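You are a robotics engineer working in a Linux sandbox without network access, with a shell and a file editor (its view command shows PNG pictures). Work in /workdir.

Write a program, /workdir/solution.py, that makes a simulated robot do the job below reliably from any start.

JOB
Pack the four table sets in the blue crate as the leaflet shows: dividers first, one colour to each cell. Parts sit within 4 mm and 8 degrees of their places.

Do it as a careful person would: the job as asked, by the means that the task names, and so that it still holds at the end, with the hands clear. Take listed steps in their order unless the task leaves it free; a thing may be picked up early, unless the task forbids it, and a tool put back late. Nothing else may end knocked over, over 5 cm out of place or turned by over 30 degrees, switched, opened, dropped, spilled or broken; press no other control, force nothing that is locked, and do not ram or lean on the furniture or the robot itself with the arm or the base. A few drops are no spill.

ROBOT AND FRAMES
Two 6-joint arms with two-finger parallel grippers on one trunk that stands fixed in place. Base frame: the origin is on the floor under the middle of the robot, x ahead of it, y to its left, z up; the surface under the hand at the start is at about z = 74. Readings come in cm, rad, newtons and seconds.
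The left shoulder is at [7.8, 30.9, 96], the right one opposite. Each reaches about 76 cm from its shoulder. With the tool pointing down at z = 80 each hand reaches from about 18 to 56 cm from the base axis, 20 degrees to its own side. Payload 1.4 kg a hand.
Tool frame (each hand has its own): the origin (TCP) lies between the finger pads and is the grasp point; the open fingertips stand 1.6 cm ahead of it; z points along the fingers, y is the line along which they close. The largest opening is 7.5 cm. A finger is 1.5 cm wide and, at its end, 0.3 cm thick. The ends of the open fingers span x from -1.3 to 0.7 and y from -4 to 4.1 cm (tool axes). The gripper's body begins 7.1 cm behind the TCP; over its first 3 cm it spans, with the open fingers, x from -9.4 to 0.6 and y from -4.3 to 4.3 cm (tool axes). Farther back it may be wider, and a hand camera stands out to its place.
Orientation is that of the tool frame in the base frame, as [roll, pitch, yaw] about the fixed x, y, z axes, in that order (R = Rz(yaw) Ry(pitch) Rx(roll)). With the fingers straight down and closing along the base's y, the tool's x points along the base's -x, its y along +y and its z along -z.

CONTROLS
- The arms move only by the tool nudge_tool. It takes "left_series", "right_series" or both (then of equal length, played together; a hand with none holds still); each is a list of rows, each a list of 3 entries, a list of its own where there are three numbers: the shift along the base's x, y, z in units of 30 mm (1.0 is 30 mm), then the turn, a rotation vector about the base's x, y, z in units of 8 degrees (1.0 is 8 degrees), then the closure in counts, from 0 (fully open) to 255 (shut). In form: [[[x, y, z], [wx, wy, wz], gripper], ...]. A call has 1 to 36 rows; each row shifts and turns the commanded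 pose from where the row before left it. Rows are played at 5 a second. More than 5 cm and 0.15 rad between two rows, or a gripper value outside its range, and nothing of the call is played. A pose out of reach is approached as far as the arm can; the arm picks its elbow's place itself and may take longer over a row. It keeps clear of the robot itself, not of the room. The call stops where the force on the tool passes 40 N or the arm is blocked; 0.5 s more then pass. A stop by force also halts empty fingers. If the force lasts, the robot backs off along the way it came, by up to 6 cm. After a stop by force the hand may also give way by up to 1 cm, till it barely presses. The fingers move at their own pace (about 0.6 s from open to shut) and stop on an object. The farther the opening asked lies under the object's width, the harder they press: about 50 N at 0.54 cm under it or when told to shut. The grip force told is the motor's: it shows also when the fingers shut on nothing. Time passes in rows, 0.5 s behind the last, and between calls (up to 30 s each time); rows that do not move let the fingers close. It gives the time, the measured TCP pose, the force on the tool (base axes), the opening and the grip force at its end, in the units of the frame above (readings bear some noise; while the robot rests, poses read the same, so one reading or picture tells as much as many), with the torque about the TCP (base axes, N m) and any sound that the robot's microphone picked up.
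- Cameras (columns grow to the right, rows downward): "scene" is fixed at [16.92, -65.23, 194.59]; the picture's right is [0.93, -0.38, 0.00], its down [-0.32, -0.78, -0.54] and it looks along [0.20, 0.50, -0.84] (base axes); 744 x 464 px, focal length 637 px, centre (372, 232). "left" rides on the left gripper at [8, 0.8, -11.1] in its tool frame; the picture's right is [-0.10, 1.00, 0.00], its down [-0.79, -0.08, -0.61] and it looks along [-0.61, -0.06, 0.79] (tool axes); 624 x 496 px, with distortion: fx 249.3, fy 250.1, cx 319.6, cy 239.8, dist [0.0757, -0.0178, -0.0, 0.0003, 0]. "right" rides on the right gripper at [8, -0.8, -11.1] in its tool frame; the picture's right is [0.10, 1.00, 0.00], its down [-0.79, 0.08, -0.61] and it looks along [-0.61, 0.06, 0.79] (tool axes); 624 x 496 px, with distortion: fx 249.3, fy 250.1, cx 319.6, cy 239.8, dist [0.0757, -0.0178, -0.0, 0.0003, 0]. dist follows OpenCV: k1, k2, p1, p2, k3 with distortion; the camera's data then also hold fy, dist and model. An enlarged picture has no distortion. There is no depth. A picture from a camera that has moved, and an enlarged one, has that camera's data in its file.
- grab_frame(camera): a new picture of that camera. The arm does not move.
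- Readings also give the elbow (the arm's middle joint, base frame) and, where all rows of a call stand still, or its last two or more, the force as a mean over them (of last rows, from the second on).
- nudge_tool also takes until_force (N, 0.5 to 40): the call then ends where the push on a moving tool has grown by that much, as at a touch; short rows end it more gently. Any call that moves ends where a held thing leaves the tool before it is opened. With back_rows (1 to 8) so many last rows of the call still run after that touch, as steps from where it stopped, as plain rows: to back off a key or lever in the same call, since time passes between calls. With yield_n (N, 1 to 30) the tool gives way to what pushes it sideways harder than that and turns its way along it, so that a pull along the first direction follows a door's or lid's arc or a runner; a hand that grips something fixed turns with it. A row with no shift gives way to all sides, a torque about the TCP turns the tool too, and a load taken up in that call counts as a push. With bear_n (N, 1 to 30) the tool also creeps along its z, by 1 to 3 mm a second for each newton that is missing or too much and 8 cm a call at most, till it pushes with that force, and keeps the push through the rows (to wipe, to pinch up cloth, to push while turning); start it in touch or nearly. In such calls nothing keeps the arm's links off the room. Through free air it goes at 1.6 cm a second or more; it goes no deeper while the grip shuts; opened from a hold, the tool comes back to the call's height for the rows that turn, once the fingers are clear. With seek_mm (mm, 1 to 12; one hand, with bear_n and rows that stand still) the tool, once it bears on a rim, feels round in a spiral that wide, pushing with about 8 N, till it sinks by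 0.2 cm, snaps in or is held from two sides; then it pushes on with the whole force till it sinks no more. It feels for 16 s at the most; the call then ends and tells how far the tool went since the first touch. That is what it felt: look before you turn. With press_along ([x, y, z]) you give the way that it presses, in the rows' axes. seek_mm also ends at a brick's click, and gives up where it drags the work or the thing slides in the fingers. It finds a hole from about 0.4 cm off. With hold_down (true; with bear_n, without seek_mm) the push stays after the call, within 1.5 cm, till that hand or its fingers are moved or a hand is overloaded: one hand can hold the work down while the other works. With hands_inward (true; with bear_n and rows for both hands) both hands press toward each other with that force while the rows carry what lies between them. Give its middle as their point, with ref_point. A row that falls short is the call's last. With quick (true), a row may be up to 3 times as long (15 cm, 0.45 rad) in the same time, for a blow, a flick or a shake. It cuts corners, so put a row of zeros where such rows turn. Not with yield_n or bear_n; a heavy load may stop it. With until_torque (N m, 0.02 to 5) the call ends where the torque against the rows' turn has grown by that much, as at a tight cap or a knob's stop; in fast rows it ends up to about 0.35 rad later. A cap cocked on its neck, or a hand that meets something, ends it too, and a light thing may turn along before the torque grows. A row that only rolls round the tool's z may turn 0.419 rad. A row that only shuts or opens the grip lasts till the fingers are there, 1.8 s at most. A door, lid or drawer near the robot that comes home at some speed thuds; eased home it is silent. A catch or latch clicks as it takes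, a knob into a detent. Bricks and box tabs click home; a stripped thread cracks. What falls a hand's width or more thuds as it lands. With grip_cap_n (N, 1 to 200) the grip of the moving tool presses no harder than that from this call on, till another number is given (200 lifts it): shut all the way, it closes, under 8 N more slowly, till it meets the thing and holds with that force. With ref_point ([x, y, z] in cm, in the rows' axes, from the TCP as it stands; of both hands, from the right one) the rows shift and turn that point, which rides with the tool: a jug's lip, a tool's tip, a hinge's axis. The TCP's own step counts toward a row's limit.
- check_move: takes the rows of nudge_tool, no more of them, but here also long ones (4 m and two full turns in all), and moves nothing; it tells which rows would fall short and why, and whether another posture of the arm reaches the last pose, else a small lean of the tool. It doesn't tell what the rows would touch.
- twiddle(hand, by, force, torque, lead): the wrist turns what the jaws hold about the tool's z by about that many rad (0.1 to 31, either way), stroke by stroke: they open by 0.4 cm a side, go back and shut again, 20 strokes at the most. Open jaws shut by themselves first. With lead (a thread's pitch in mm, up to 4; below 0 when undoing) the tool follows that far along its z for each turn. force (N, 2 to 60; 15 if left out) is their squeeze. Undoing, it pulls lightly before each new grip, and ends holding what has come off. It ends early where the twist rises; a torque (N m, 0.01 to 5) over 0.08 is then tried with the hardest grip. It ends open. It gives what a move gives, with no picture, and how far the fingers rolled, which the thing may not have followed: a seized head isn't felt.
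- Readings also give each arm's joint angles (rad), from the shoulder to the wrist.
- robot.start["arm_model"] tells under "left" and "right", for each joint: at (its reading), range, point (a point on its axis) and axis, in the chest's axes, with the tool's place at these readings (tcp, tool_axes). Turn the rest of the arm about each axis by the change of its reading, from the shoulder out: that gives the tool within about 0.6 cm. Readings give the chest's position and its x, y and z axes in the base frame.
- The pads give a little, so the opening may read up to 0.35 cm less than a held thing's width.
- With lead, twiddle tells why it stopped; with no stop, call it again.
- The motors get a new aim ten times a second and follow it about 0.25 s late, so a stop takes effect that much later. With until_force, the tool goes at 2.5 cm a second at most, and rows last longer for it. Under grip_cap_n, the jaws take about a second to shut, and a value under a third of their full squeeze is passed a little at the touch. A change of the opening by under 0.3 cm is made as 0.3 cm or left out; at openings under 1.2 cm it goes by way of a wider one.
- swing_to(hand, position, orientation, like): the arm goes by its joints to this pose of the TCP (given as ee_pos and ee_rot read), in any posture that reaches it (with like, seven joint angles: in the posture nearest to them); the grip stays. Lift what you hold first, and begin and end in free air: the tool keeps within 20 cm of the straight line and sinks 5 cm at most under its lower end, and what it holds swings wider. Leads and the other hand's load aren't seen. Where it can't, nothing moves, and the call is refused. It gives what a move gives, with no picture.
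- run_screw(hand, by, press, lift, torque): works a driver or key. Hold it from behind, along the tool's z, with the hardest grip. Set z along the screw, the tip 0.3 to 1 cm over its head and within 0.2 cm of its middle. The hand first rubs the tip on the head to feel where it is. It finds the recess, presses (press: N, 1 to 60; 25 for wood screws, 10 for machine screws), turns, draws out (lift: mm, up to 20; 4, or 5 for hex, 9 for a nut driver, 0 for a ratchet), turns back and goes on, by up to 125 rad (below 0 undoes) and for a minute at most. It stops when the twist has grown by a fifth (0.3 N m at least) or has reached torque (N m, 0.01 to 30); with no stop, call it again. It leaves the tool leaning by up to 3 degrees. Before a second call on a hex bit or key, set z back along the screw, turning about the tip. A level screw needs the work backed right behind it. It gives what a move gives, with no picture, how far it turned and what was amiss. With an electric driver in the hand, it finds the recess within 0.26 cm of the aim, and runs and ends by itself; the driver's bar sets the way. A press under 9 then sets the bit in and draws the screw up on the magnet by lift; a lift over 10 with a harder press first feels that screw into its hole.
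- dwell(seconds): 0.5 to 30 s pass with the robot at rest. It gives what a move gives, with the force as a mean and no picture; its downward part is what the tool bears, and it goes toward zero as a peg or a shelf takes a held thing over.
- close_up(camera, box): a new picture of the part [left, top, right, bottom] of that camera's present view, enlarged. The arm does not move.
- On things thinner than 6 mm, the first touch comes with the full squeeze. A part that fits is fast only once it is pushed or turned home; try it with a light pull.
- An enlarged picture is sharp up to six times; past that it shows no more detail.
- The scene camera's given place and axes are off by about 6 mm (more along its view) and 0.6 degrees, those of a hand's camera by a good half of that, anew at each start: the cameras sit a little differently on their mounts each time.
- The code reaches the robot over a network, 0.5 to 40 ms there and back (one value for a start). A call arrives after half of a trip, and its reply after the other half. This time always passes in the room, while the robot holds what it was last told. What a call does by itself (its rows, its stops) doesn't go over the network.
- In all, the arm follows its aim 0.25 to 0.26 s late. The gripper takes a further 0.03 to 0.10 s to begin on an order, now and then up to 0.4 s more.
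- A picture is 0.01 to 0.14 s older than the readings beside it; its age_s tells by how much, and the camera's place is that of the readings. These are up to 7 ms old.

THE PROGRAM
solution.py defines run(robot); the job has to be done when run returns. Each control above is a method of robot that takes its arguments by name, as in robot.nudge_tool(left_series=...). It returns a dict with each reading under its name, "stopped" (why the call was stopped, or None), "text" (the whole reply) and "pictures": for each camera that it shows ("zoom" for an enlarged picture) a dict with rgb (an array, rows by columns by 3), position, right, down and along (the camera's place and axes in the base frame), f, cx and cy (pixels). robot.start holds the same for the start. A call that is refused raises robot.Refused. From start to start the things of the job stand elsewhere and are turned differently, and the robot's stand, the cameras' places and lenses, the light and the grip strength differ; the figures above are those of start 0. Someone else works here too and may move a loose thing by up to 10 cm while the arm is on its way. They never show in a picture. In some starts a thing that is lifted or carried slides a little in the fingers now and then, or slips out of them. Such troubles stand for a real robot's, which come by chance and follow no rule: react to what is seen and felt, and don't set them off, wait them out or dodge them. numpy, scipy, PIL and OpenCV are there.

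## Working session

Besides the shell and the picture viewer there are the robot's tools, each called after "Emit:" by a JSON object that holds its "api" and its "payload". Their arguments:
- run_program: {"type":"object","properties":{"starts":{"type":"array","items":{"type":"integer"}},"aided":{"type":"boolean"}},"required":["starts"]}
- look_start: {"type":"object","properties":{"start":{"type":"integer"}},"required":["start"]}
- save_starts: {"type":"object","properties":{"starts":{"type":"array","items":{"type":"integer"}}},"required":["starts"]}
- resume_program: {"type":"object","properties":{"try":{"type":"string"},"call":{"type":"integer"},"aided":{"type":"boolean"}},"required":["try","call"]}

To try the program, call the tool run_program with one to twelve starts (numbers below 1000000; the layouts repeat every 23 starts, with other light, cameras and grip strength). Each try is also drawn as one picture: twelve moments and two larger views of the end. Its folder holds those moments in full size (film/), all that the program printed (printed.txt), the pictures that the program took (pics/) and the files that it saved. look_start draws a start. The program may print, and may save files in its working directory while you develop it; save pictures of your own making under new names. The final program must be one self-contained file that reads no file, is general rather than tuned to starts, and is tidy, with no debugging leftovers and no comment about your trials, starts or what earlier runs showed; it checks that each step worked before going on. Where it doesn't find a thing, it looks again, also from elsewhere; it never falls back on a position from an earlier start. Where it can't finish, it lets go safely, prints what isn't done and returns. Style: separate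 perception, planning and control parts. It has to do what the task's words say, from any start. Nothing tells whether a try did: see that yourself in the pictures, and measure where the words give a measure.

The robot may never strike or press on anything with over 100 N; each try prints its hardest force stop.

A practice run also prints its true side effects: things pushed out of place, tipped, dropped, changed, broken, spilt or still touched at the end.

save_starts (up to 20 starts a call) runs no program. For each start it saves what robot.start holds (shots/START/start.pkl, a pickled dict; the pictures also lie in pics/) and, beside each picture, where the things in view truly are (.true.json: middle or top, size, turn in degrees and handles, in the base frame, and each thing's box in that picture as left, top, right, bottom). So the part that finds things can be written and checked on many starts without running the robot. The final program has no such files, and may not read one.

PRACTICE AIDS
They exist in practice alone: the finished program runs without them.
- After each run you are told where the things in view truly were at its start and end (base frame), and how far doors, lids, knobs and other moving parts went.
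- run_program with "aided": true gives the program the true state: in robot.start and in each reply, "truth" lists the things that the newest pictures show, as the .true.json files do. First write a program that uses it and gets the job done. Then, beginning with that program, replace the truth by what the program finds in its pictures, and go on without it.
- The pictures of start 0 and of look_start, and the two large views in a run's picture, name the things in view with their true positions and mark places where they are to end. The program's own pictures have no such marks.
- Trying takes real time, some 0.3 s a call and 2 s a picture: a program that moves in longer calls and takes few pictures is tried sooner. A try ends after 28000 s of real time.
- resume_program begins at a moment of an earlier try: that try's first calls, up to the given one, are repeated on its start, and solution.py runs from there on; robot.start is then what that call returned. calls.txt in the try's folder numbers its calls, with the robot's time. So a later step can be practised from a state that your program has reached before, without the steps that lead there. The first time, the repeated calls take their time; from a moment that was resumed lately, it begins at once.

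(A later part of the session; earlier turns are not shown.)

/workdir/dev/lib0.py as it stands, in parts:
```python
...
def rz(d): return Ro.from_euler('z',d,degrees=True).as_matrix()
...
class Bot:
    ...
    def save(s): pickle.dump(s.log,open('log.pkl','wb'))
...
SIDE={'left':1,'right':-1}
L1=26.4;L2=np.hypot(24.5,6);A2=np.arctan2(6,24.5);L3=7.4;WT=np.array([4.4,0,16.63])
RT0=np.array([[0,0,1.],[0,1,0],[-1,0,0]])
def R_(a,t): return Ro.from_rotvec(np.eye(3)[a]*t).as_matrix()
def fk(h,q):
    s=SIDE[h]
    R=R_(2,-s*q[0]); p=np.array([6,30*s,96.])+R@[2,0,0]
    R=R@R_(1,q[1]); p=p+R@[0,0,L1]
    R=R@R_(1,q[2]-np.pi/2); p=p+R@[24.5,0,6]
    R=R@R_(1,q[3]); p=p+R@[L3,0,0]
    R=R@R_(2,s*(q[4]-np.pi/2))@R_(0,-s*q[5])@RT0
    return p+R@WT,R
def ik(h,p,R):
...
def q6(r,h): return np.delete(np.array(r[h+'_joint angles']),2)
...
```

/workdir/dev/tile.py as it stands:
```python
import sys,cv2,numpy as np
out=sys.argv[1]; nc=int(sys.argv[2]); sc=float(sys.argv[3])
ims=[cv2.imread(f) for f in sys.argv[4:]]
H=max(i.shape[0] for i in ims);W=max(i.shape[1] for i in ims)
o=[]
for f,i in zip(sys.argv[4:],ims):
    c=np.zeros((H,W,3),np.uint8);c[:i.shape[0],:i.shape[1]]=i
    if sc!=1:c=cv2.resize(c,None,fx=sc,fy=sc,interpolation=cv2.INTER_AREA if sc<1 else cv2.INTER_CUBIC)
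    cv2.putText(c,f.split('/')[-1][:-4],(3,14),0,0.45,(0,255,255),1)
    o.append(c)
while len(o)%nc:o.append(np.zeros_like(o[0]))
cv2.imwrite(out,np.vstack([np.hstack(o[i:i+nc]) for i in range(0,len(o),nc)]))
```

Emit:
{"api": "run_program", "payload": {"starts": [3,6], "aided": true}}

```text
start 3: the program ran to its end; ended at 345 s after 314 calls; force stops 0; side effects: none; picture: runs/008_start3/film.png
truly, at the start (base frame, cm): blue crate middle [39.5, 7.0, 76.3], turned -90.0 degrees; yellow divider middle [51.5, -24.0, 76.5], turned -90.0 degrees; red divider middle [54.8, -24.0, 76.5], turned -90.0 degrees; white side dish middle [29.7, 44.2, 75.6], turned -90.0 degrees; white soup bowl middle [29.5, -14.5, 76.7], turned -90.0 degrees; white tasting cup middle [52.5, 48.5, 77.2], turned -90.0 degrees; white soup spoon middle [28.0, -36.8, 80.7], turned -90.0 degrees; green side dish middle [29.7, 30.7, 75.6], turned -90.0 degrees; green soup bowl middle [29.5, -26.3, 76.7], turned -90.0 degrees; green tasting cup middle [52.5, 40.7, 77.2], turned -90.0 degrees; green soup spoon middle [33.6, -36.8, 80.7], turned -90.0 degrees; white side dish middle [42.2, 44.2, 75.6], turned -90.0 degrees; white soup bowl middle [41.7, -26.3, 76.7], turned -90.0 degrees; white tasting cup middle [52.5, 25.1, 77.2], turned -90.0 degrees; white soup spoon middle [39.2, -36.8, 80.7], turned -90.0 degrees; green side dish middle [42.2, 30.7, 75.6], turned -90.0 degrees
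truly, at the end (base frame, cm): blue crate middle [39.5, 7.0, 76.3], turned -90.0 degrees; yellow divider middle [51.5, -24.0, 76.5], turned -90.0 degrees; red divider middle [54.8, -24.0, 76.5], turned -90.0 degrees; white side dish middle [29.7, 44.2, 75.6], turned -90.0 degrees; white soup bowl middle [29.5, -14.5, 76.7], turned -90.0 degrees; white tasting cup middle [52.5, 48.5, 77.2], turned -90.0 degrees; white soup spoon middle [28.0, -36.8, 80.7], turned -90.0 degrees; green side dish middle [29.7, 30.7, 75.6], turned -90.0 degrees; green soup bowl middle [29.5, -26.3, 76.7], turned -90.0 degrees; green tasting cup middle [52.5, 40.7, 77.2], turned -90.0 degrees; green soup spoon middle [33.6, -36.8, 80.7], turned -90.0 degrees; white side dish middle [42.2, 44.2, 75.6], turned -90.0 degrees; white soup bowl middle [41.7, -26.3, 76.7], turned -90.0 degrees; white tasting cup middle [52.5, 25.1, 77.2], turned -90.0 degrees; white soup spoon middle [39.2, -36.8, 80.7], turned -90.0 degrees; green side dish middle [42.2, 30.7, 75.6], turned -90.0 degrees

start 6: the program ran to its end; ended at 331 s after 314 calls; force stops 0; side effects: none; picture: runs/008_start6/film.png
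truly, at the start (base frame, cm): blue crate middle [44.5, 7.0, 76.3], turned -90.0 degrees; yellow divider middle [56.3, -23.8, 76.5], turned -90.0 degrees; red divider middle [59.6, -23.8, 76.5], turned -90.0 degrees; white side dish middle [34.7, 44.2, 75.6], turned -90.0 degrees; white soup bowl middle [34.3, -14.4, 76.7], turned -90.0 degrees; white tasting cup middle [57.5, 48.5, 77.2], turned -90.0 degrees; white soup spoon middle [32.9, -36.8, 80.7], turned -90.0 degrees; green side dish middle [34.7, 30.7, 75.6], turned -90.0 degrees; green soup bowl middle [34.3, -26.2, 76.7], turned -90.0 degrees; green tasting cup middle [57.5, 40.7, 77.2], turned -90.0 degrees; green soup spoon middle [38.5, -36.7, 80.7], turned -90.0 degrees; white side dish middle [47.2, 44.2, 75.6], turned -90.0 degrees; white soup bowl middle [46.5, -26.2, 76.7], turned -90.0 degrees; white tasting cup middle [57.5, 25.1, 77.2], turned -90.0 degrees; white soup spoon middle [44.1, -36.7, 80.7], turned -90.0 degrees; green side dish middle [47.2, 30.7, 75.6], turned -90.0 degrees
truly, at the end (base frame, cm): blue crate middle [44.5, 7.0, 76.3], turned -90.0 degrees; yellow divider middle [56.3, -23.8, 76.5], turned -90.0 degrees; red divider middle [59.6, -23.8, 76.5], turned -90.0 degrees; white side dish middle [34.7, 44.2, 75.6], turned -90.0 degrees; white soup bowl middle [34.3, -14.4, 76.7], turned -90.0 degrees; white tasting cup middle [57.5, 48.5, 77.2], turned -90.0 degrees; white soup spoon middle [32.9, -36.8, 80.7], turned -90.0 degrees; green side dish middle [34.7, 30.7, 75.6], turned -90.0 degrees; green soup bowl middle [34.3, -26.2, 76.7], turned -90.0 degrees; green tasting cup middle [57.5, 40.7, 77.2], turned -90.0 degrees; green soup spoon middle [38.5, -36.7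, 80.7], turned -90.0 degrees; white side dish middle [47.2, 44.2, 75.6], turned -90.0 degrees; white soup bowl middle [46.5, -26.2, 76.7], turned -90.0 degrees; white tasting cup middle [57.5, 25.1, 77.2], turned -90.0 degrees; white soup spoon middle [44.1, -36.7, 80.7], turned -90.0 degrees; green side dish middle [47.2, 30.7, 75.6], turned -90.0 degrees
```

```bash
cd /workdir; ls runs; cat > dev/an.py <<'E'
import sys; sys.path.insert(0,'dev')
from lib0 import *
L=pickle.load(open(sys.argv[1]+'/log.pkl','rb'))
import re
f=lambda x:' '.join('%4d'%round(v*1000) for v in x)
qp=None
for i,(n,k,r,dt,cmd) in enumerate(L[:int(sys.argv[2])]):
    if n=='swing_to': h=k['hand']
    elif n=='nudge_tool': h='left' if 'left_series' in k else 'right'
    elif n!='dwell':continue
    qc=ik(h,*cmd[h])
    if n!='dwell': print(); print(i+1,'step',f(qc-qp) if qp is not None else '',end=' ')
    qp=qc
    print('|',f(q6(r,h)-qc),end=' ')
print(sum(l[3] for l in L))
E
python3 dev/an.py $(ls -d runs/*start3|tail -1) 130
```

```text
002_start1
004_start11
005_start11
006_start11
007_start11
008_start3
008_start6

1 step  |    4   14  -12    8   10   12 
2 step  953  108   66 -535  189  411 |   -6  -11  -16   20  -20  -17 |   -4  -11  -16   10  -11  -14 |   -4  -11  -16   10  -11  -14 |   -4  -11  -16   10  -11  -14 
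7 step   -8   -6    0  -11   26   20 |   -2   -5  -12    5  -21  -18 |   -2   -5  -12    5  -13  -11 |   -2   -5  -10    5  -13  -11 
10 step  -27  -47   -4  -17    4    4 |    3   25   -7   10  -15  -15 |    1   16   -5    4  -13  -15 |    1   16   -5    4  -13  -15 
13 step   21  -28   -9   82   13   13 |  -13   20    2  -36  -18  -16 |  -13   18    2  -18  -14  -14 |  -13   18    2  -18  -14  -14 
17 step  317  372 -436  627  179 -650 |   -4  -19   18  -24  -25   36 |   -2  -17   15   -5  -14   15 |   -2  -17   15   -5  -14   15 |   -2  -17   15   -5  -14   15 
22 step    2   19  -41   10   24   -6 |   -4  -13   11   -8  -21   16 |   -4  -13    9   -1  -17   14 |   -4  -13    9   -1  -17   14 
25 step   -8   19    6   36   -7  -30 |    2  -14    3  -11  -10   20 |    2  -14    3   -4  -10   14 |    2  -14    3   -4  -10   14 
28 step   -1  -11   19    8  -33  -24 |    2   -3  -17   -8   16   18 |    2   -3  -17   -6   11   14 |    2   -3  -17   -6   11   14 
32 step -479 -460  712 -718 -435 2037 |    8   20  -16   23   19  -42 |    4   20  -16   13    8  -11 |    4   20  -14   13    8  -11 |    4   20  -14   13    8  -11 
37 step    9    6   -2  -10   21  -45 |   -1   14  -12   16   -9   17 |    0   14  -12   14   -8   12 |    0   14  -12   14   -8   12 
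40 step   -1    1  -36   13  -13   17 |    1   13   22    1    4   -5 |    1   13   20    1    2   -5 |    1   13   18    1    2   -5 
43 step   -1   17   30   15  -18  -30 |    3   -4   -9  -15   17   18 |    3   -4   -7  -15   17   16 |    3   -4   -7  -15   15   16 
47 step   21  546 -652  457 -320   88 |   -2  -32   44  -56   39  -10 |    0  -27   29  -10   14   -5 |    0  -27   29  -10   14   -5 |    0  -27   27  -10   14   -5 
52 step    0    0  -18   19  -21   13 |   -1  -25   26  -17   20  -11 |   -1  -25   24  -10   16   -9 |   -1  -25   24  -10   16   -9 
55 step   15  -38  -62   25   51  -20 |   -4   11   17  -17  -23   11 |   -4   10   15  -14  -12    9 |   -4   10   15  -14  -12    9 
58 step  -13   15  -21  -20   -7   11 |    4   -5   12    4   -5    0 |    4   -4   10    4   -5    0 |    4   -4    8    4   -5    0 
62 step  312   17   32  -65  757 -2916 |   -4  -13  -18   14  -24   50 |   -4  -13  -18   14  -14   15 |   -4  -13  -18   14  -14   15 |   -2  -13  -18   14  -14   15 
67 step   19  -24   -7   20  -13   -5 |   -4   11  -11   -4   -1   17 |   -4   11  -11   -4   -1   15 |   -4   11  -11   -4   -1   15 
70 step   -6   -3  -29  -18   -4   -7 |    1   13   17   11    3   13 |    1   13   10   11    3   10 |    1   13   10   11    3   10 
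73 step    1   -7   19  -13   -3  -13 |    0   20   -8   17    6   17 |    0   20   -8   14    6   12 |    0   20   -8   14    6   12 
77 step   34   17  -36   58  320  292 |   -2    4   21  -13  -48  -34 |   -2    4   21  -11  -20   -8 |   -2    4   21  -11  -20   -8 |   -2    4   21  -11  -20   -8 
82 step    8  -18  -28    4   -4    4 |   -6   22    7   -2  -16   -6 |   -6   22    5    0  -16   -5 |   -6   22    5    0  -16   -5 
85 step  -16   45  -15  -62   12   -7 |    4  -24   20   19  -24    2 |    4  -22   20    3  -22    1 |    4  -22   18    3  -22    1 
88 step    3   -8   -1   10  -15   14 |    1  -13   19   -5   -7  -12 |    1  -13   19   -5   -7  -12 |    1  -13   18   -5   -7  -12 
92 step -150 -211  398 -499 -461 2475 |    8   24  -17   21   18  -46 |    8   20   -9    9    8  -11 |    6   20   -9    9    8  -11 |    6   20   -9    9    8  -11 
97 step  -18   16   21  -18   -6   10 |    7    4  -13   18   11  -12 |    5    4  -12   11    9  -10 |    5    4  -12   11    9  -10 
100 step   -9   11    5  -27  -28   -5 |    7   -5  -15   21   16   -6 |    7   -5  -15   19   11   -6 |    5   -5  -13   17   11   -6 
103 step   -9   25    4   31    3    5 |    5  -25   -4  -14    5  -11 |    5  -21   -4  -10    5  -11 |    5  -21   -2  -10    5  -11 
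107 step -292   65 -187  455 -356 -352 |   -2  -32   39  -32   26   23 |   -2  -31   37  -17   12    6 |   -2  -31   37  -17   10    6 |   -2  -31   36  -17   10    6 
112 step    0    8   24  -12   29  -13 |   -1  -28   12   -5   -9   13 |   -1  -28   12   -5   -7   10 |   -1  -28   12   -5   -7   10 
115 step   -8   -9   -3  -56   -1  -33 |    4  -19   15   20   -6   17 |    4  -19   15   11   -6   11 |    4  -19   15   11   -6   11 
118 step   14   -2  -16  -36   -8   -4 |   -5  -17   13   17    2    9 |   -3  -17   13   12    2    9 |   -3  -17   13   12    2    9 
122 step  155 -261   18  272 -257 -1994 |   -9   22  -14   -8   18   49 |   -9   22  -14   -3   13   14 |   -7   20  -14   -3   13   14 |   -7   20  -14   -3   13   14 
127 step  209  278 -264   59  330  284 |   -3  -33   41  -21  -44  -36 |    0  -31   34  -10  -11   -5 |    2  -31   32  -10  -11   -5 |    2  -31   32  -10  -11   -3 451.1140797138214
```

```bash
cd /workdir; F=($(ls runs/008_start3/pics/*png | tail -n +4)); G=($(ls runs/008_start6/pics/*png | tail -n +4)); python3 dev/tile.py dev/a.png 4 0.7 ${F[0]} ${F[4]} ${F[8]} ${F[17]} ${F[20]} ${F[30]} ${G[2]} ${G[6]} ${G[18]} ${G[22]} ${G[30]} ${G[36]}
```

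```text
(no output)
```

View /workdir/dev/a.png

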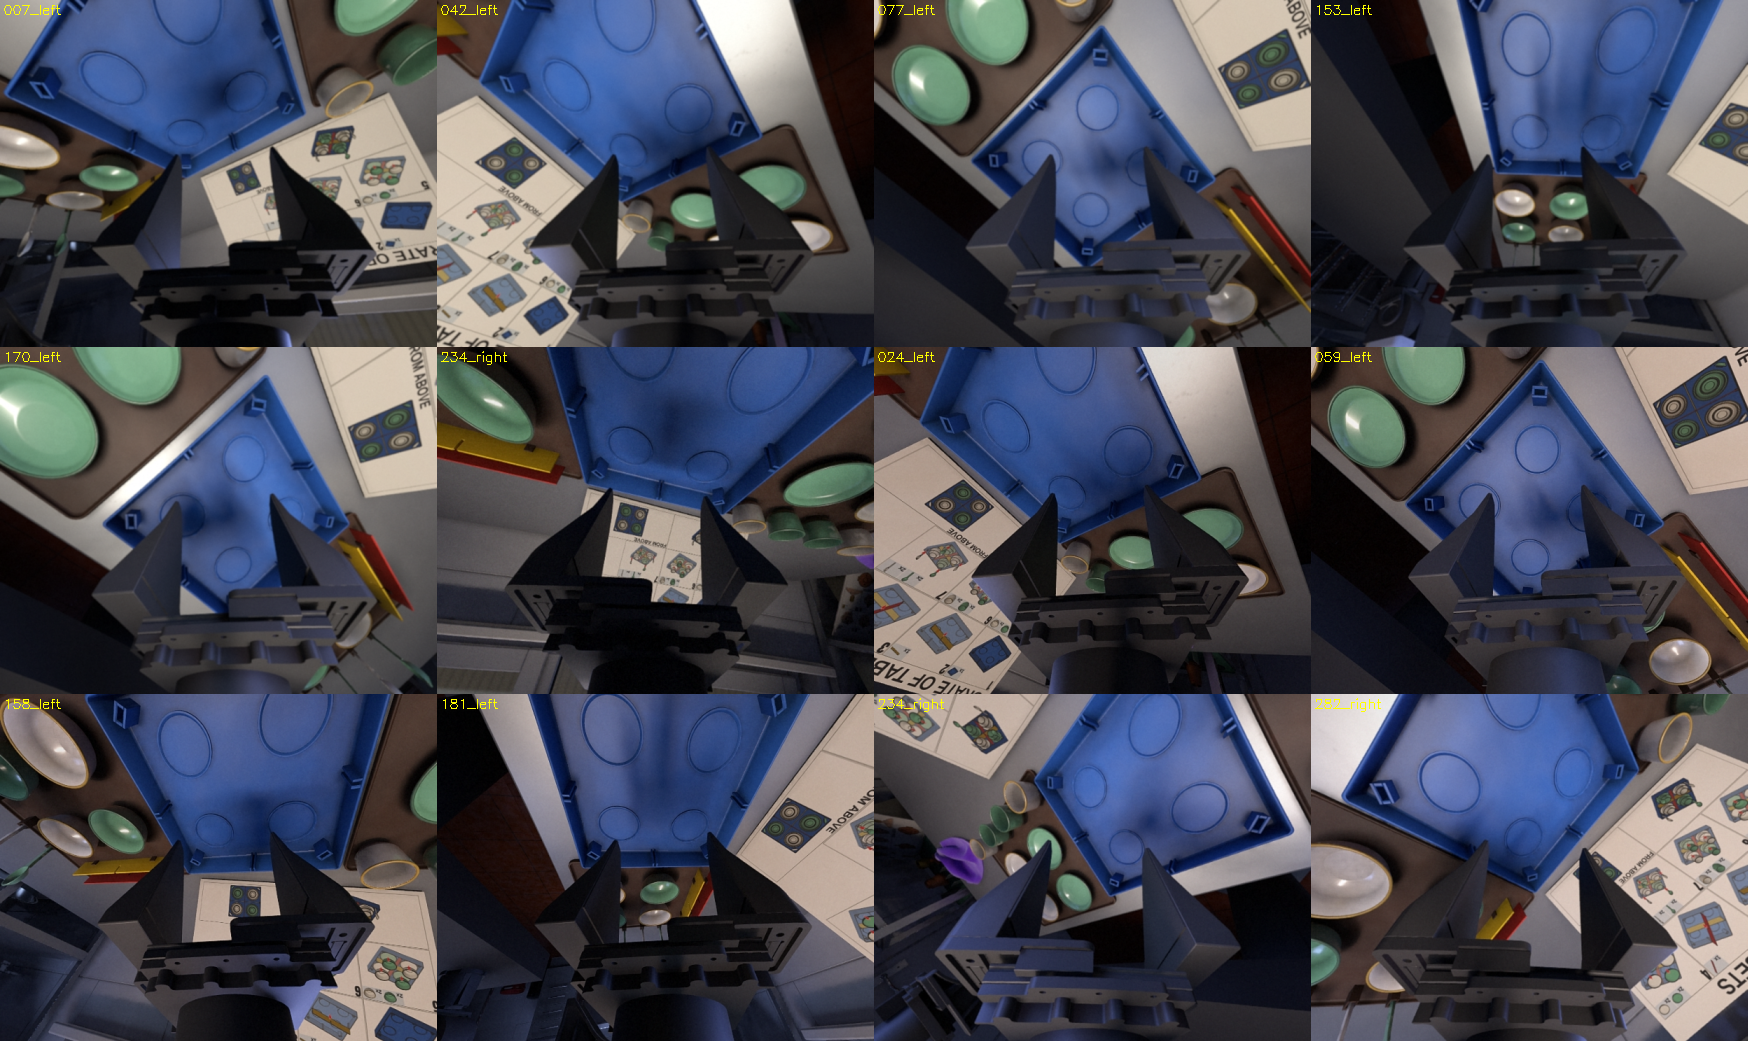

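```bash
cd /workdir; cat > dev/vis0.py <<'E'
import sys,json,glob,cv2
sys.path.insert(0,'/workdir/dev')
from lib0 import *
from scipy.optimize import least_squares
from scipy.ndimage import gaussian_filter1d
def T_(R=np.eye(3),p=(0,0,0)):
    T=np.eye(4);T[:3,:3]=R;T[:3,3]=p;return T
def ex(v): return T_(Ro.from_rotvec(v[3:]).as_matrix(),v[:3])
def lg(T): return np.r_[T[:3,3],Ro.from_matrix(T[:3,:3]).as_rotvec()]
def ap(T,P): return np.asarray(P)@T[:3,:3].T+T[:3,3]
inv=np.linalg.inv
class View:
    def __init__(s,f):
        j=json.load(open(f[:-3]+'json')); s.j=j; s.name=f
        s.rgb=cv2.imread(f)[:,:,::-1].astype(np.float32)
        R=Ro.from_matrix(np.c_[j['right'],j['down'],j['along']]).as_matrix()
        s.T=T_(R,j['position']); s.f=np.array([j['f'],j.get('fy',j['f'])]); s.c=np.array([j['cx'],j['cy']]); s.d=j.get('dist')
    def pc(s,Pc):
        x=Pc[...,:2]/np.maximum(Pc[...,2:],1e-3)
        if s.d is not None:
            k1,k2,p1,p2,k3=s.d; r2=np.minimum((x**2).sum(-1),3.5); X,Y=x[...,0],x[...,1]
            x=x*(1+k1*r2+k2*r2**2)[...,None]+np.stack([2*p1*X*Y+p2*(r2+2*X*X),p1*(r2+2*Y*Y)+2*p2*X*Y],-1)
        return x*s.f+s.c
    def proj(s,P,T=None): return s.pc(ap(inv(s.T if T is None else T),P))
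    def ray(s,u,T=None):
        T=s.T if T is None else T
        u=np.atleast_2d(np.array(u,float))
        if s.d is not None: x=cv2.undistortPointsIter(u[:,None],np.array([[s.f[0],0,s.c[0]],[0,s.f[1],s.c[1]],[0,0,1]]),np.array(s.d),None,None,(1,30,0))[:,0]
        else: x=(u-s.c)/s.f
        return T[:3,3],np.c_[x,np.ones(len(x))]@T[:3,:3].T
    def onplane(s,u,axis,val,T=None):
        o,d=s.ray(u,T); return o+d*((val-o[axis])/d[:,axis])[:,None]
    def samp(s,U): 
        U=U.astype(np.float32); return cv2.remap(s.rgb,U[...,0],U[...,1],cv2.INTER_LINEAR,borderMode=cv2.BORDER_REPLICATE)
def blue(c):
    R,G,B=c[...,0],c[...,1],c[...,2]
    return np.clip(((B-R)/(B+R+20)+(G-R)/(G+R+20)-0.2)/0.25,0,1)*(B>G*1.15)
def crate_sil(cam,H=13.1,top=4.6,n=40):
    P=[];Tn=[];N=[]
    t=np.linspace(-12.2,12.2,n)
    for a in range(4):
        R=rz(90*a); o=R[:,0]
        z=top if cam@o<H else 0
        P.append(np.c_[np.full(n,H),t,np.full(n,z)]@R.T); Tn.append(np.tile(R[:,1],(n,1)))
    return np.vstack(P),np.vstack(Tn)
def measure(v,T,P,Tn,rng,score,mask=None):
    Pc=ap(inv(T),P); u=v.pc(Pc); t=v.proj(P+Tn*.02,T)-u; t/=np.linalg.norm(t,axis=1)[:,None]+1e-12
    n=np.c_[-t[:,1],t[:,0]]
    H,W=v.rgb.shape[:2]
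    s=np.arange(-rng-4,rng+4.01,.5)
    U=u[:,None]+s[None,:,None]*n[:,None]
    U=np.clip(U,-1e4,1e4)
    c=(v.samp(U)+v.samp(U+t[:,None])+v.samp(U-t[:,None]))/3
    sc=score(c); cs=np.cumsum(sc,1); k=7
    step=np.zeros_like(sc); step[:,k:-k]=((cs[:,k:-k]-cs[:,:-2*k])-(cs[:,2*k:]-cs[:,k:-k]))/k
    i=np.argmax(step-0.1*np.abs(s)/rng,1); good=step[np.arange(len(i)),i]>.5
    g=np.linalg.norm(gaussian_filter1d(c,1.2,axis=1,order=1),axis=2)
    w=np.abs(np.arange(len(s))[None]-i[:,None])<=4
    j=np.clip(np.argmax(g*w,1),1,len(s)-2); a=np.arange(len(j))
    d=(g[a,j-1]-g[a,j+1])/(2*(g[a,j-1]-2*g[a,j]+g[a,j+1])-1e-9)
    m=u+n*(s[j]+.5*np.clip(d,-1,1))[:,None]
    good&=(Pc[:,2]>2)&(m[:,0]>3)&(m[:,0]<W-4)&(m[:,1]>3)&(m[:,1]<H-4)&(np.abs(d)<1)
    if mask is not None:
        mi=np.clip(m,0,[W-1,H-1]).astype(int); good&=~mask[mi[:,1],mi[:,0]]
    return P[good],m[good],n[good]
E
cat > dev/cal.py <<'E'
from vis0 import *
out={}
for run,C in (('runs/008_start3',(39.5,7,74)),('runs/008_start6',(44.5,7,74))):
    L=pickle.load(open(run+'/log.pkl','rb')); fs=sorted(glob.glob(run+'/pics/*png'))[3:]; k=0; ims=[]
    masks={}
    for h in ('left','right'):
        st=np.array([cv2.imread(f).max(2) for f in fs if h in f]); m=(np.percentile(st,85,axis=0)<125); m[:190]=0
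        masks[h]=cv2.dilate(m.astype(np.uint8),np.ones((9,9)))>0
    for n,kw,r,dt,cmd in L:
        if 'left_ee_pos' in r: last=r
        if n!='grab_frame': continue
        h=kw['camera']; v=View(fs[k]); k+=1
        T0=inv(T_(p=C))@v.T; x=np.zeros(6)
        for rng,sc in ((40,10),(30,6),(15,3),(8,1),(4,.5),(3,.3)):
            T=T0@ex(x); P,m,nn=measure(v,T,*crate_sil(T[:3,3]),rng,blue,masks[h])
            f=lambda x:np.r_[((v.proj(P,T0@ex(x))-m)*nn).sum(1)/sc,x/np.r_[2,2,2,.15,.15,.15]]
            s=least_squares(f,x,loss='cauchy'); x=s.x
        T=T0@ex(x); res=s.fun[:-6]*sc
        tool=T_(Ro.from_euler('xyz',last[h+'_ee_rot']).as_matrix(),last[h+'_ee_pos'])
        true=T_(p=C)@T@inv(v.T)@tool
        print(h,k,len(P),'res %.2f'%np.median(abs(res)),'tcp',true[:3,3]-tool[:3,3],'rot',np.degrees(lg(true@inv(tool))[3:]),q6(last,h))
        im=v.rgb[:,:,::-1].astype(np.uint8).copy()
        for u,e in zip(m,res): cv2.circle(im,tuple(u.round().astype(int).tolist()),2,(0,255,0) if abs(e)<.7 else (0,0,255),-1)
        cv2.imwrite(f'dev/tmp_{run[-1]}_{k:02d}.png',im)
        v.rgb=None; gi=abs(res)<1
        out.setdefault((run,h),[]).append(dict(v=v,P=P[gi]+C,m=m[gi],n=nn[gi],tool=tool,true=true,r=last,qc=ik(h,*cmd[h])))
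pickle.dump(out,open('dev/cal.pkl','wb'))
E
python3 dev/cal.py | cut -c1-150 | awk 'NR%2==0'
```

```text
left 2 88 res 0.07 tcp [-0.447  0.463 -0.637] rot [1.654 1.177 1.379] [0.597 0.157 1.857 0.728 1.789 0.105]
left 4 114 res 0.35 tcp [0.929 0.441 0.21 ] rot [2.883 2.838 2.132] [ 0.922  0.534  1.386  1.421  1.979 -0.576]
left 6 104 res 0.06 tcp [ 0.076  0.65  -0.308] rot [0.667 1.95  0.679] [0.45  0.098 2.1   0.712 1.539 1.405]
left 8 110 res 0.06 tcp [0.197 0.337 0.023] rot [1.038 1.894 0.671] [0.475 0.621 1.363 1.211 1.222 1.482]
left 10 112 res 0.07 tcp [ 0.147  1.479 -0.321] rot [0.587 1.672 0.6  ] [ 0.798  0.627  1.36   1.145  1.97  -1.447]
left 12 102 res 0.12 tcp [ 0.146  1.115 -0.298] rot [0.657 1.073 0.139] [ 0.827  0.63   1.306  1.136  2.271 -1.168]
left 14 73 res 0.08 tcp [ 0.4    0.657 -0.86 ] rot [1.161 1.924 0.02 ] [0.646 0.463 1.714 0.618 1.791 1.318]
left 16 89 res 0.09 tcp [ 0.06   0.348 -0.226] rot [0.774 2.112 0.968] [0.351 0.529 1.548 0.99  1.452 0.935]
left 18 92 res 0.24 tcp [-0.154  0.899 -0.381] rot [1.253 0.91  0.471] [ 0.721  0.531  1.321  1.299  1.513 -0.787]
left 20 116 res 0.08 tcp [-0.123  0.377 -0.293] rot [1.554 2.077 0.45 ] [ 0.508  0.518  1.51   1.079  1.389 -0.019]
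left 22 96 res 0.09 tcp [-0.028  1.501 -0.43 ] rot [-0.119  2.104  0.362] [ 0.632  0.555  1.196  1.265  1.403 -0.628]
left 24 85 res 0.06 tcp [ 0.435  1.232 -0.274] rot [0.409 1.905 0.91 ] [ 0.782  0.67   1.262  1.253  2.079 -1.26 ]
left 26 101 res 0.10 tcp [ 0.096  0.568 -0.547] rot [0.999 2.015 0.536] [ 0.52   0.689  1.26   1.246  1.129 -1.67 ]
left 28 98 res 0.10 tcp [ 0.252  1.627 -0.35 ] rot [ 0.41   2.752 -0.406] [ 0.641  0.335  1.702  0.887  1.52  -0.73 ]
right 30 55 res 0.08 tcp [ 0.714 -0.511  0.633] rot [ 2.958  2.053 -1.264] [0.735 0.136 1.897 0.168 1.473 1.67 ]
right 32 82 res 0.05 tcp [ 0.149  0.556 -0.157] rot [ 2.336 -0.496 -2.74 ] [0.923 0.752 1.148 1.065 1.915 0.634]
right 34 80 res 0.15 tcp [-0.2   -1.1   -0.107] rot [ 4.773  2.459 -2.508] [ 1.068  0.312  1.573  0.639  1.82  -1.314]
right 36 100 res 0.21 tcp [-0.33  -0.229 -0.135] rot [ 4.305 -1.503 -2.883] [1.026 0.733 1.14  1.391 2.032 1.925]
right 38 116 res 0.16 tcp [-0.138  0.348 -0.01 ] rot [ 0.983 -1.399 -2.998] [0.742 0.595 1.133 1.34  1.438 1.452]
right 40 77 res 0.29 tcp [-0.481  0.001  0.201] rot [ 1.782  0.822 -1.656] [ 0.778  0.712  1.176  1.019  1.503 -0.543]
right 42 82 res 0.22 tcp [-0.412 -0.722  0.267] rot [ 2.908  1.81  -0.749] [ 0.951  0.148  1.991  0.255  1.749 -1.009]
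right 44 65 res 0.17 tcp [-0.065 -0.878  0.593] rot [ 1.41   1.8   -1.248] [ 0.764  0.684  1.173  1.019  1.031 -0.309]
right 46 107 res 0.08 tcp [-1.    -0.401 -0.127] rot [ 3.549 -0.663 -2.265] [ 0.951  0.764  1.086  0.918  1.953 -1.466]
left 2 107 res 0.09 tcp [-0.548 -0.339  0.457] rot [ 1.928 -0.259  2.175] [0.527 0.314 1.674 0.768 1.761 0.038]
left 4 94 res 0.05 tcp [0.315 0.51  0.422] rot [0.727 0.623 0.73 ] [0.386 0.267 1.895 0.752 1.52  1.339]
left 6 91 res 0.03 tcp [0.527 0.332 0.232] rot [1.12  0.548 0.469] [0.426 0.824 1.031 1.37  1.229 1.428]
left 8 85 res 0.04 tcp [-0.595  0.246  0.5  ] rot [ 0.867 -0.759  0.488] [ 0.721  0.785  1.112  1.215  1.969 -1.534]
left 10 98 res 0.09 tcp [-1.535 -0.246  0.323] rot [ 1.13  -3.259  0.568] [ 0.749  0.771  1.079  1.159  2.267 -1.272]
left 12 62 res 0.05 tcp [0.442 0.285 0.31 ] rot [0.63  0.589 0.582] [0.576 0.607 1.485 0.677 1.768 1.253]
left 14 83 res 0.07 tcp [0.579 0.475 0.197] rot [0.383 0.971 0.897] [0.312 0.731 1.234 1.112 1.45  0.894]
left 16 103 res 0.13 tcp [-0.042  0.521  0.335] rot [1.349 0.668 0.638] [ 0.459  0.435  1.285  1.333  1.204 -1.159]
left 18 93 res 0.06 tcp [0.333 0.092 0.417] rot [1.249 1.742 1.057] [ 0.691  0.314  1.993  0.529  1.969 -1.501]
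left 20 70 res 0.06 tcp [-0.387  0.082  0.368] rot [ 0.443 -0.919  0.682] [ 0.71   0.838  0.965  1.339  2.08  -1.342]
left 22 102 res 0.11 tcp [-0.441  0.043  0.294] rot [ 0.736 -0.736  0.193] [0.653 0.454 1.461 0.969 1.772 0.286]
left 24 118 res 0.14 tcp [-0.226 -0.467  0.4  ] rot [2.256 0.585 0.869] [ 0.548  0.122  1.744  0.817  1.515 -0.244]
left 26 104 res 0.10 tcp [0.322 0.45  0.102] rot [0.585 1.408 0.585] [0.169 0.314 1.941 0.478 1.115 1.623]
left 28 117 res 0.05 tcp [ 0.308 -0.298  0.557] rot [1.287 0.091 0.923] [ 0.644  0.731  1.131  1.311  1.852 -0.396]
right 30 85 res 0.10 tcp [ 0.79  -0.153 -0.744] rot [-0.48  -1.534  1.436] [0.843 0.904 0.871 1.147 1.892 0.548]
right 32 89 res 0.17 tcp [ 1.032  0.737 -0.147] rot [-1.067 -0.149  0.652] [ 0.963  0.422  1.419  0.668  1.775 -1.407]
right 34 97 res 0.27 tcp [-0.147 -0.507 -0.615] rot [ 0.485 -1.557  1.803] [0.935 0.867 0.89  1.468 2.033 1.824]
right 36 101 res 0.09 tcp [-0.152  0.813 -1.047] rot [-2.25  -2.026  1.691] [0.422 1.04  0.738 1.237 1.047 1.133]
right 38 92 res 0.25 tcp [ 1.251  0.524 -0.38 ] rot [-2.348  1.227  0.547] [0.517 0.531 1.475 0.695 1.335 1.496]
right 40 125 res 0.10 tcp [-0.166  0.582 -1.195] rot [-1.689 -2.842  0.902] [0.641 0.771 1.075 0.963 1.082 1.192]
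right 42 106 res 0.09 tcp [ 0.299 -0.374 -0.705] rot [-0.229 -1.655  1.644] [0.801 0.77  1.105 1.232 1.801 1.707]
right 44 129 res 0.09 tcp [ 0.377  0.685 -0.588] rot [-2.259 -2.132  1.428] [ 0.85   0.824  0.869  1.335  1.637 -0.012]
right 46 88 res 0.09 tcp [ 0.455  0.507 -0.852] rot [-2.441 -1.772  0.742] [0.885 0.798 1.169 0.7   1.766 0.792]
```

```bash
cd /workdir; cat > dev/cal2.py <<'E'
from vis0 import *
D=pickle.load(open('dev/cal.pkl','rb'))
def chain(h,q):
    s=SIDE[h]; A=[];O=[]
    p=np.array([6,30*s,92.]);A.append(np.array([0,0,-s]));O.append(p)
    R=R_(2,-s*q[0]); p=p+R@[2,0,4];A.append(R[:,1]);O.append(p)
    R=R@R_(1,q[1]); p=p+R@[0,0,L1];A.append(R[:,1]);O.append(p)
    R=R@R_(1,q[2]-np.pi/2); p=p+R@[24.5,0,6];A.append(R[:,1]);O.append(p)
    R=R@R_(1,q[3]); p=p+R@[L3,0,0];A.append(s*R[:,2]);O.append(p)
    R=R@R_(2,s*(q[4]-np.pi/2));A.append(-s*R[:,0]);O.append(p)
    R=R@R_(0,-s*q[5])@RT0
    return np.array(A),np.array(O),T_(R,p+R@WT)
def grav(h,q):
    A,O,T=chain(h,q)
    M=[(1,1.47,(O[1]+O[2])/2),(2,.98,(O[2]+O[3])/2),(3,.47,O[4]),(4,.4,O[4]+3.5*T[:3,2]),(5,.7,O[4]+8*T[:3,2])]
    return np.array([sum(np.cross((c-O[j])/100,[0,0,-9.81*m])@A[j] for k,m,c in M if k>=j) for j in range(6)])
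for (run,h),L in D.items():
    for e in L:
        e['q']=ik(h,e['tool'][:3,3],e['tool'][:3,:3]); e['g']=grav(h,e['q']); e['M']=inv(e['tool'])@e['v'].T
        e['s']=np.clip((e['qc']-e['q'])/[.002,.01,.01,.008,.008,.008],-1,1)
    sig=dict(off=np.full(6,.03),mount=np.r_[.4,.4,.4,.01,.01,.01],sag=np.r_[1e-6,.005,.005,.02,.02,1e-6],base=np.r_[.3,.3,.3,.005,.005,.005],back=np.full(6,.01),gs=np.full(6,.01),scale=np.full(6,.02),sin=np.full(6,.02),cos=np.full(6,.02))
    for use in (['off','mount'],['off','mount','sag'],['off','mount','sag','base'],['off','mount','sag','back'],['off','mount','sag','gs'],['off','mount','sag','scale'],['off','mount','sag','base','back','gs','scale']):
        def pose(e,x):
            P={k:np.zeros(6) for k in sig}; P.update({k:x[6*i:6*i+6]*sig[k] for i,k in enumerate(use)})
            q=e['q']+P['off']+P['sag']*e['g']+P['back']*e['s']+P['gs']*np.tanh(e['g']/.05)+P['scale']*(e['q']-[0,.5,1.5,1,1.57,0])
            B=T_(p=[6,30*SIDE[h],92]); p,R=fk(h,q)
            return B@ex(P['base'])@inv(B)@T_(R,p)@e['M']@ex(P['mount'])
        def f(x): return np.concatenate([((e['v'].proj(e['P'][::3],pose(e,x))-e['m'][::3])*e['n'][::3]).sum(1) for e in L]+[x])
        s=least_squares(f,np.zeros(6*len(use)),loss='soft_l1',max_nfev=15)
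        print(run,h,use[2:],'rms px %.2f'%np.sqrt(np.mean(s.fun[:-len(s.x)]**2)),use[-1],s.x[-6:]*sig[use[-1]])
    for i,k in enumerate(use): print('    ',k,(s.x[6*i:6*i+6]*sig[k]*1000).round(1))
E
python3 dev/cal2.py
```

```text
runs/008_start3 left [] rms px 1.87 mount [-0.041 -0.208  0.109  0.003 -0.002 -0.001]
runs/008_start3 left ['sag'] rms px 1.61 sag [ 0.    -0.001  0.004  0.005 -0.001  0.   ]
runs/008_start3 left ['sag', 'base'] rms px 1.32 base [ 0.747  0.338 -0.055  0.009 -0.022  0.   ]
runs/008_start3 left ['sag', 'back'] rms px 1.39 back [-0.001 -0.002  0.001 -0.001 -0.    -0.   ]
runs/008_start3 left ['sag', 'gs'] rms px 1.59 gs [ 0.     0.002 -0.003  0.002  0.     0.   ]
runs/008_start3 left ['sag', 'scale'] rms px 1.50 scale [-0.014 -0.124  0.007  0.021 -0.003  0.002]
runs/008_start3 left ['sag', 'base', 'back', 'gs', 'scale'] rms px 1.03 scale [-0.007 -0.061  0.001  0.005  0.007  0.003]
     off [  0.7 -19.7   4.9  30.9 -13.4   6.7]
     mount [  32.1 -529.8  268.1   -7.4   -2.8   -3.5]
     sag [ 0.   7.5 -3.8 10.5 27.  -0. ]
     base [507.2 350.2 186.2  -1.6 -36.4  -0. ]
     back [-2.3 -1.3  0.2 -1.  -0.7 -1.1]
     gs [ 0.  -1.9  0.5  1.2  1.2 -0. ]
     scale [ -7.1 -61.2   1.3   5.2   6.8   3.2]
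runs/008_start3 right [] rms px 2.03 mount [ 0.23   0.213 -0.245 -0.006 -0.     0.001]
runs/008_start3 right ['sag'] rms px 1.68 sag [-0.     0.002 -0.006  0.01   0.029  0.   ]
runs/008_start3 right ['sag', 'base'] rms px 1.34 base [-1.128 -0.615 -0.28  -0.003 -0.003 -0.   ]
runs/008_start3 right ['sag', 'back'] rms px 1.49 back [-0.003 -0.    -0.001 -0.001 -0.     0.001]
runs/008_start3 right ['sag', 'gs'] rms px 1.73 gs [ 0.    -0.003  0.003  0.003 -0.     0.   ]
runs/008_start3 right ['sag', 'scale'] rms px 1.43 scale [ 0.021  0.    -0.018 -0.015 -0.007 -0.004]
runs/008_start3 right ['sag', 'base', 'back', 'gs', 'scale'] rms px 1.09 scale [ 0.005 -0.013 -0.004 -0.014  0.021 -0.   ]
     off [-10.   -4.  -13.2 -20.9  -9.5  45. ]
     mount [153.6 -68.7 353.8  -1.    1.7   4.1]
     sag [-0.   0.9 -0.3 -2.6 54.  -0. ]
     base [-1252.2  -634.    -13.7    -6.3    -3.1    -0.3]
     back [-2.2 -0.8 -0.3 -0.3 -2.7  2.6]
     gs [-0.  -0.4 -1.4 -0.1 -2.1 -0. ]
     scale [  4.8 -12.7  -4.1 -13.7  21.1  -0.1]
runs/008_start6 left [] rms px 1.57 mount [-0.186  0.793 -0.169  0.012  0.    -0.003]
runs/008_start6 left ['sag'] rms px 1.43 sag [ 0.    -0.001  0.006 -0.003 -0.012  0.   ]
runs/008_start6 left ['sag', 'base'] rms px 1.31 base [ 0.025  0.169  0.171  0.011 -0.019 -0.   ]
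runs/008_start6 left ['sag', 'back'] rms px 1.04 back [-0.003 -0.002  0.    -0.    -0.001 -0.001]
runs/008_start6 left ['sag', 'gs'] rms px 1.38 gs [-0.     0.001 -0.002  0.003  0.001  0.   ]
runs/008_start6 left ['sag', 'scale'] rms px 1.40 scale [ 0.003 -0.032 -0.007  0.006  0.007  0.001]
runs/008_start6 left ['sag', 'base', 'back', 'gs', 'scale'] rms px 0.86 scale [ 0.002 -0.009  0.     0.    -0.002  0.001]
     off [  2.2  25.5 -26.9   3.2  12.5  14.1]
     mount [-77.3 564.7 -25.3   6.2  -1.3  -2.9]
     sag [-0.   0.7  4.  -0.6 -7.   0. ]
     base [-92.3 113.3 167.3  -0.8 -26.   -0.1]
     back [-2.9 -1.6 -0.2 -0.5 -1.4 -0.8]
     gs [-0.   2.2 -2.3  2.7  1.5  0. ]
     scale [ 2.2 -8.7  0.3  0.3 -1.6  0.8]
runs/008_start6 right [] rms px 1.79 mount [-0.082 -0.49   0.293 -0.01  -0.001 -0.002]
runs/008_start6 right ['sag'] rms px 1.82 sag [-0.     0.    -0.001  0.001 -0.012  0.   ]
runs/008_start6 right ['sag', 'base'] rms px 1.72 base [-0.208  0.001  1.513 -0.003 -0.014  0.   ]
runs/008_start6 right ['sag', 'back'] rms px 1.28 back [-0.003 -0.001  0.    -0.    -0.002 -0.001]
runs/008_start6 right ['sag', 'gs'] rms px 1.75 gs [-0.     0.001 -0.001  0.002 -0.007  0.   ]
runs/008_start6 right ['sag', 'scale'] rms px 1.79 scale [-0.001 -0.025 -0.013 -0.038 -0.011 -0.003]
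runs/008_start6 right ['sag', 'base', 'back', 'gs', 'scale'] rms px 0.91 scale [ 0.014 -0.005  0.002 -0.006 -0.02  -0.001]
     off [ -4.7 -13.7  -7.1  -1.8  26.9 -22.4]
     mount [ -52.8 -602.7  959.5    1.3   -1.6   -2.8]
     sag [ 0.   2.3 -0.8  7.4 -2.7  0. ]
     base [-507.5  277.7   19.6   -4.6  -16.3   -0.1]
     back [-3.2 -0.8  0.2 -1.1 -2.2 -0.2]
     gs [ 0.  -1.4 -0.8 -0.8 -2.   0. ]
     scale [ 14.3  -5.3   1.7  -5.6 -19.6  -0.7]
```

```bash
cd /workdir; cat > dev/geo.py <<'E'
from vis0 import *
C=np.array([49.5,27,74])
vs=[View(f'runs/004_start11/pics/{n}.png') for n in ('006_zoom','007_zoom','008_zoom')]
T0=inv(T_(p=C))@vs[0].T; x=np.zeros(8)
for rng,sc in ((60,20),(40,8),(15,3),(8,1),(4,.5)):
    T=T0@ex(x[:6]); M=[measure(v,T,*crate_sil(T[:3,3]),rng,blue) for v in vs]
    def adj(P,x):
        Q=P.copy(); b=P[:,2]<1; Q[b,2]+=x[6]; Q[~b,2]+=x[7]; return Q
    f=lambda x:np.concatenate([((v.proj(adj(P,x),T0@ex(x[:6]))-m)*nn).sum(1)/sc for v,(P,m,nn) in zip(vs,M)]+[x/np.r_[.6,.6,1.2,.01,.01,.01,.3,.1]])
    s=least_squares(f,x,loss='cauchy'); x=s.x
print(x,np.median(abs(s.fun))*sc)
T=T0@ex(x[:6]); np.save('dev/T11.npy',T_(p=C)@T)
def ortho(v,T,c,half,z,px=60,rot=0,grid=.5):
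    n=int(2*half*px); a=(np.arange(n)+.5)/px-half
    X,Y=np.meshgrid(a,-a); P=np.stack([X+c[0],Y+c[1],X*0+z],-1)@rz(rot).T
    im=np.clip(v.samp(v.proj(P,T))[:,:,::-1]*1.6,0,255).astype(np.uint8).copy()
    for g in np.arange(np.ceil((c[0]-half)/grid)*grid,c[0]+half,grid):
        u=int((g-c[0]+half)*px); cv2.putText(im,'%g'%g,(u-10,12),0,.35,(0,255,255))
        for h in np.arange(np.ceil((c[1]-half)/grid)*grid,c[1]+half,grid):
            w=int((c[1]+half-h)*px); cv2.circle(im,(u,w),1,(0,255,255),-1); cv2.putText(im,'%g'%h,(2,w+3),0,.35,(0,255,255))
    return im
if __name__=='__main__':
    a=ortho(vs[1],T,(0,12.3),1.5,4.55,200); b=ortho(vs[2],T,(16,0),2.5,3.4,120,-45); c=ortho(vs[2],T,(6.4,-6.4),5,.75,60,grid=1)
    cv2.imwrite('dev/a.png',np.hstack([a,b,c]))
E
python3 dev/geo.py
```

```text
[-0.264  0.406 -3.504  0.012  0.006  0.003  0.193 -0.013] 0.1449696215466281
```

View /workdir/dev/a.png

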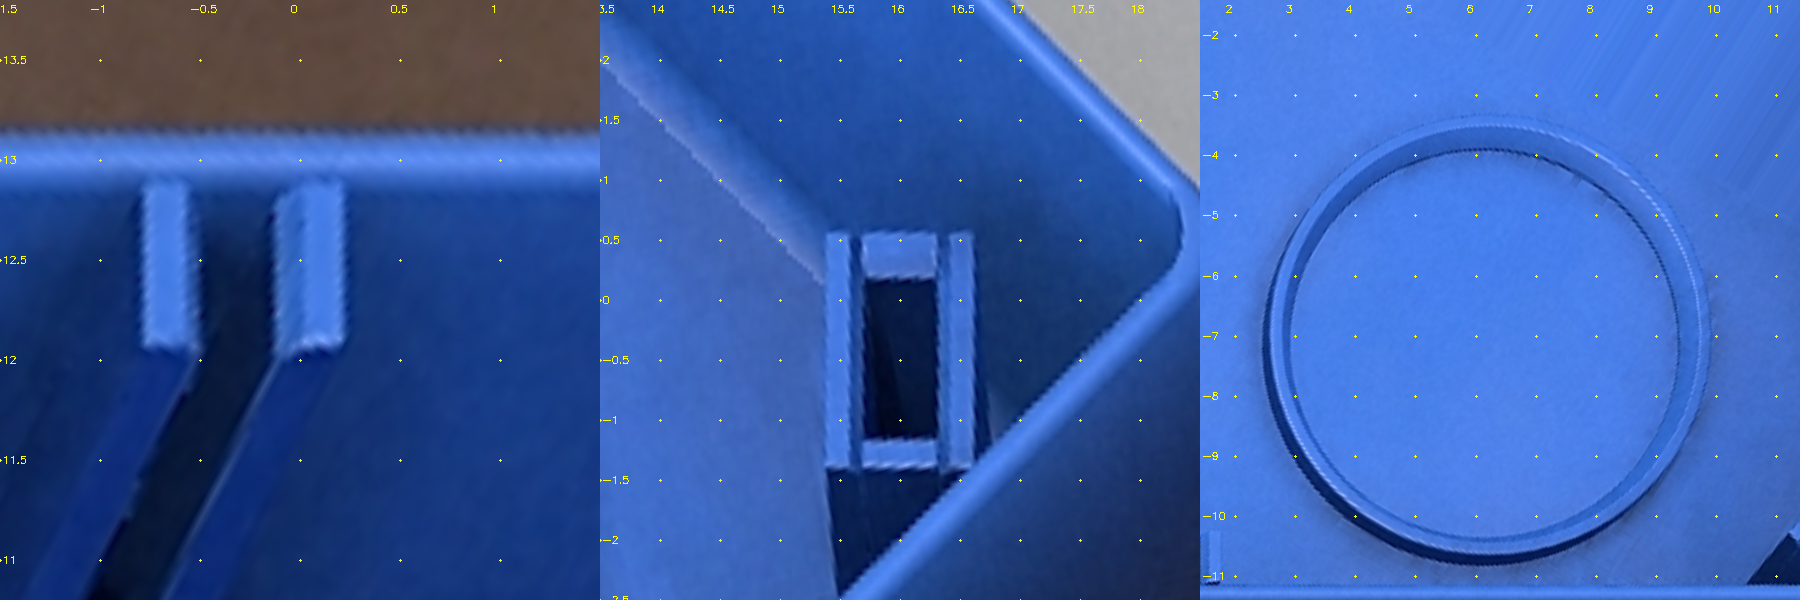

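```bash
cd /workdir; cat > dev/geo2.py <<'E'
from geo import *
v=vs[0]; im=v.rgb[:,:,::-1].astype(np.uint8).copy()
for TT,col in ((T0,(0,0,255)),(T,(0,255,255))):
  for u in v.proj(crate_sil(T[:3,3])[0],TT): cv2.circle(im,tuple(u.round().astype(int).tolist()),1,col,-1)
for u in M[0][1]: cv2.circle(im,tuple(u.round().astype(int).tolist()),1,(0,255,0),-1)
cv2.imwrite('dev/a.png',im)
E
python3 dev/geo2.py
```

```text
[-0.264  0.406 -3.504  0.012  0.006  0.003  0.193 -0.013] 0.1449696215466281
```

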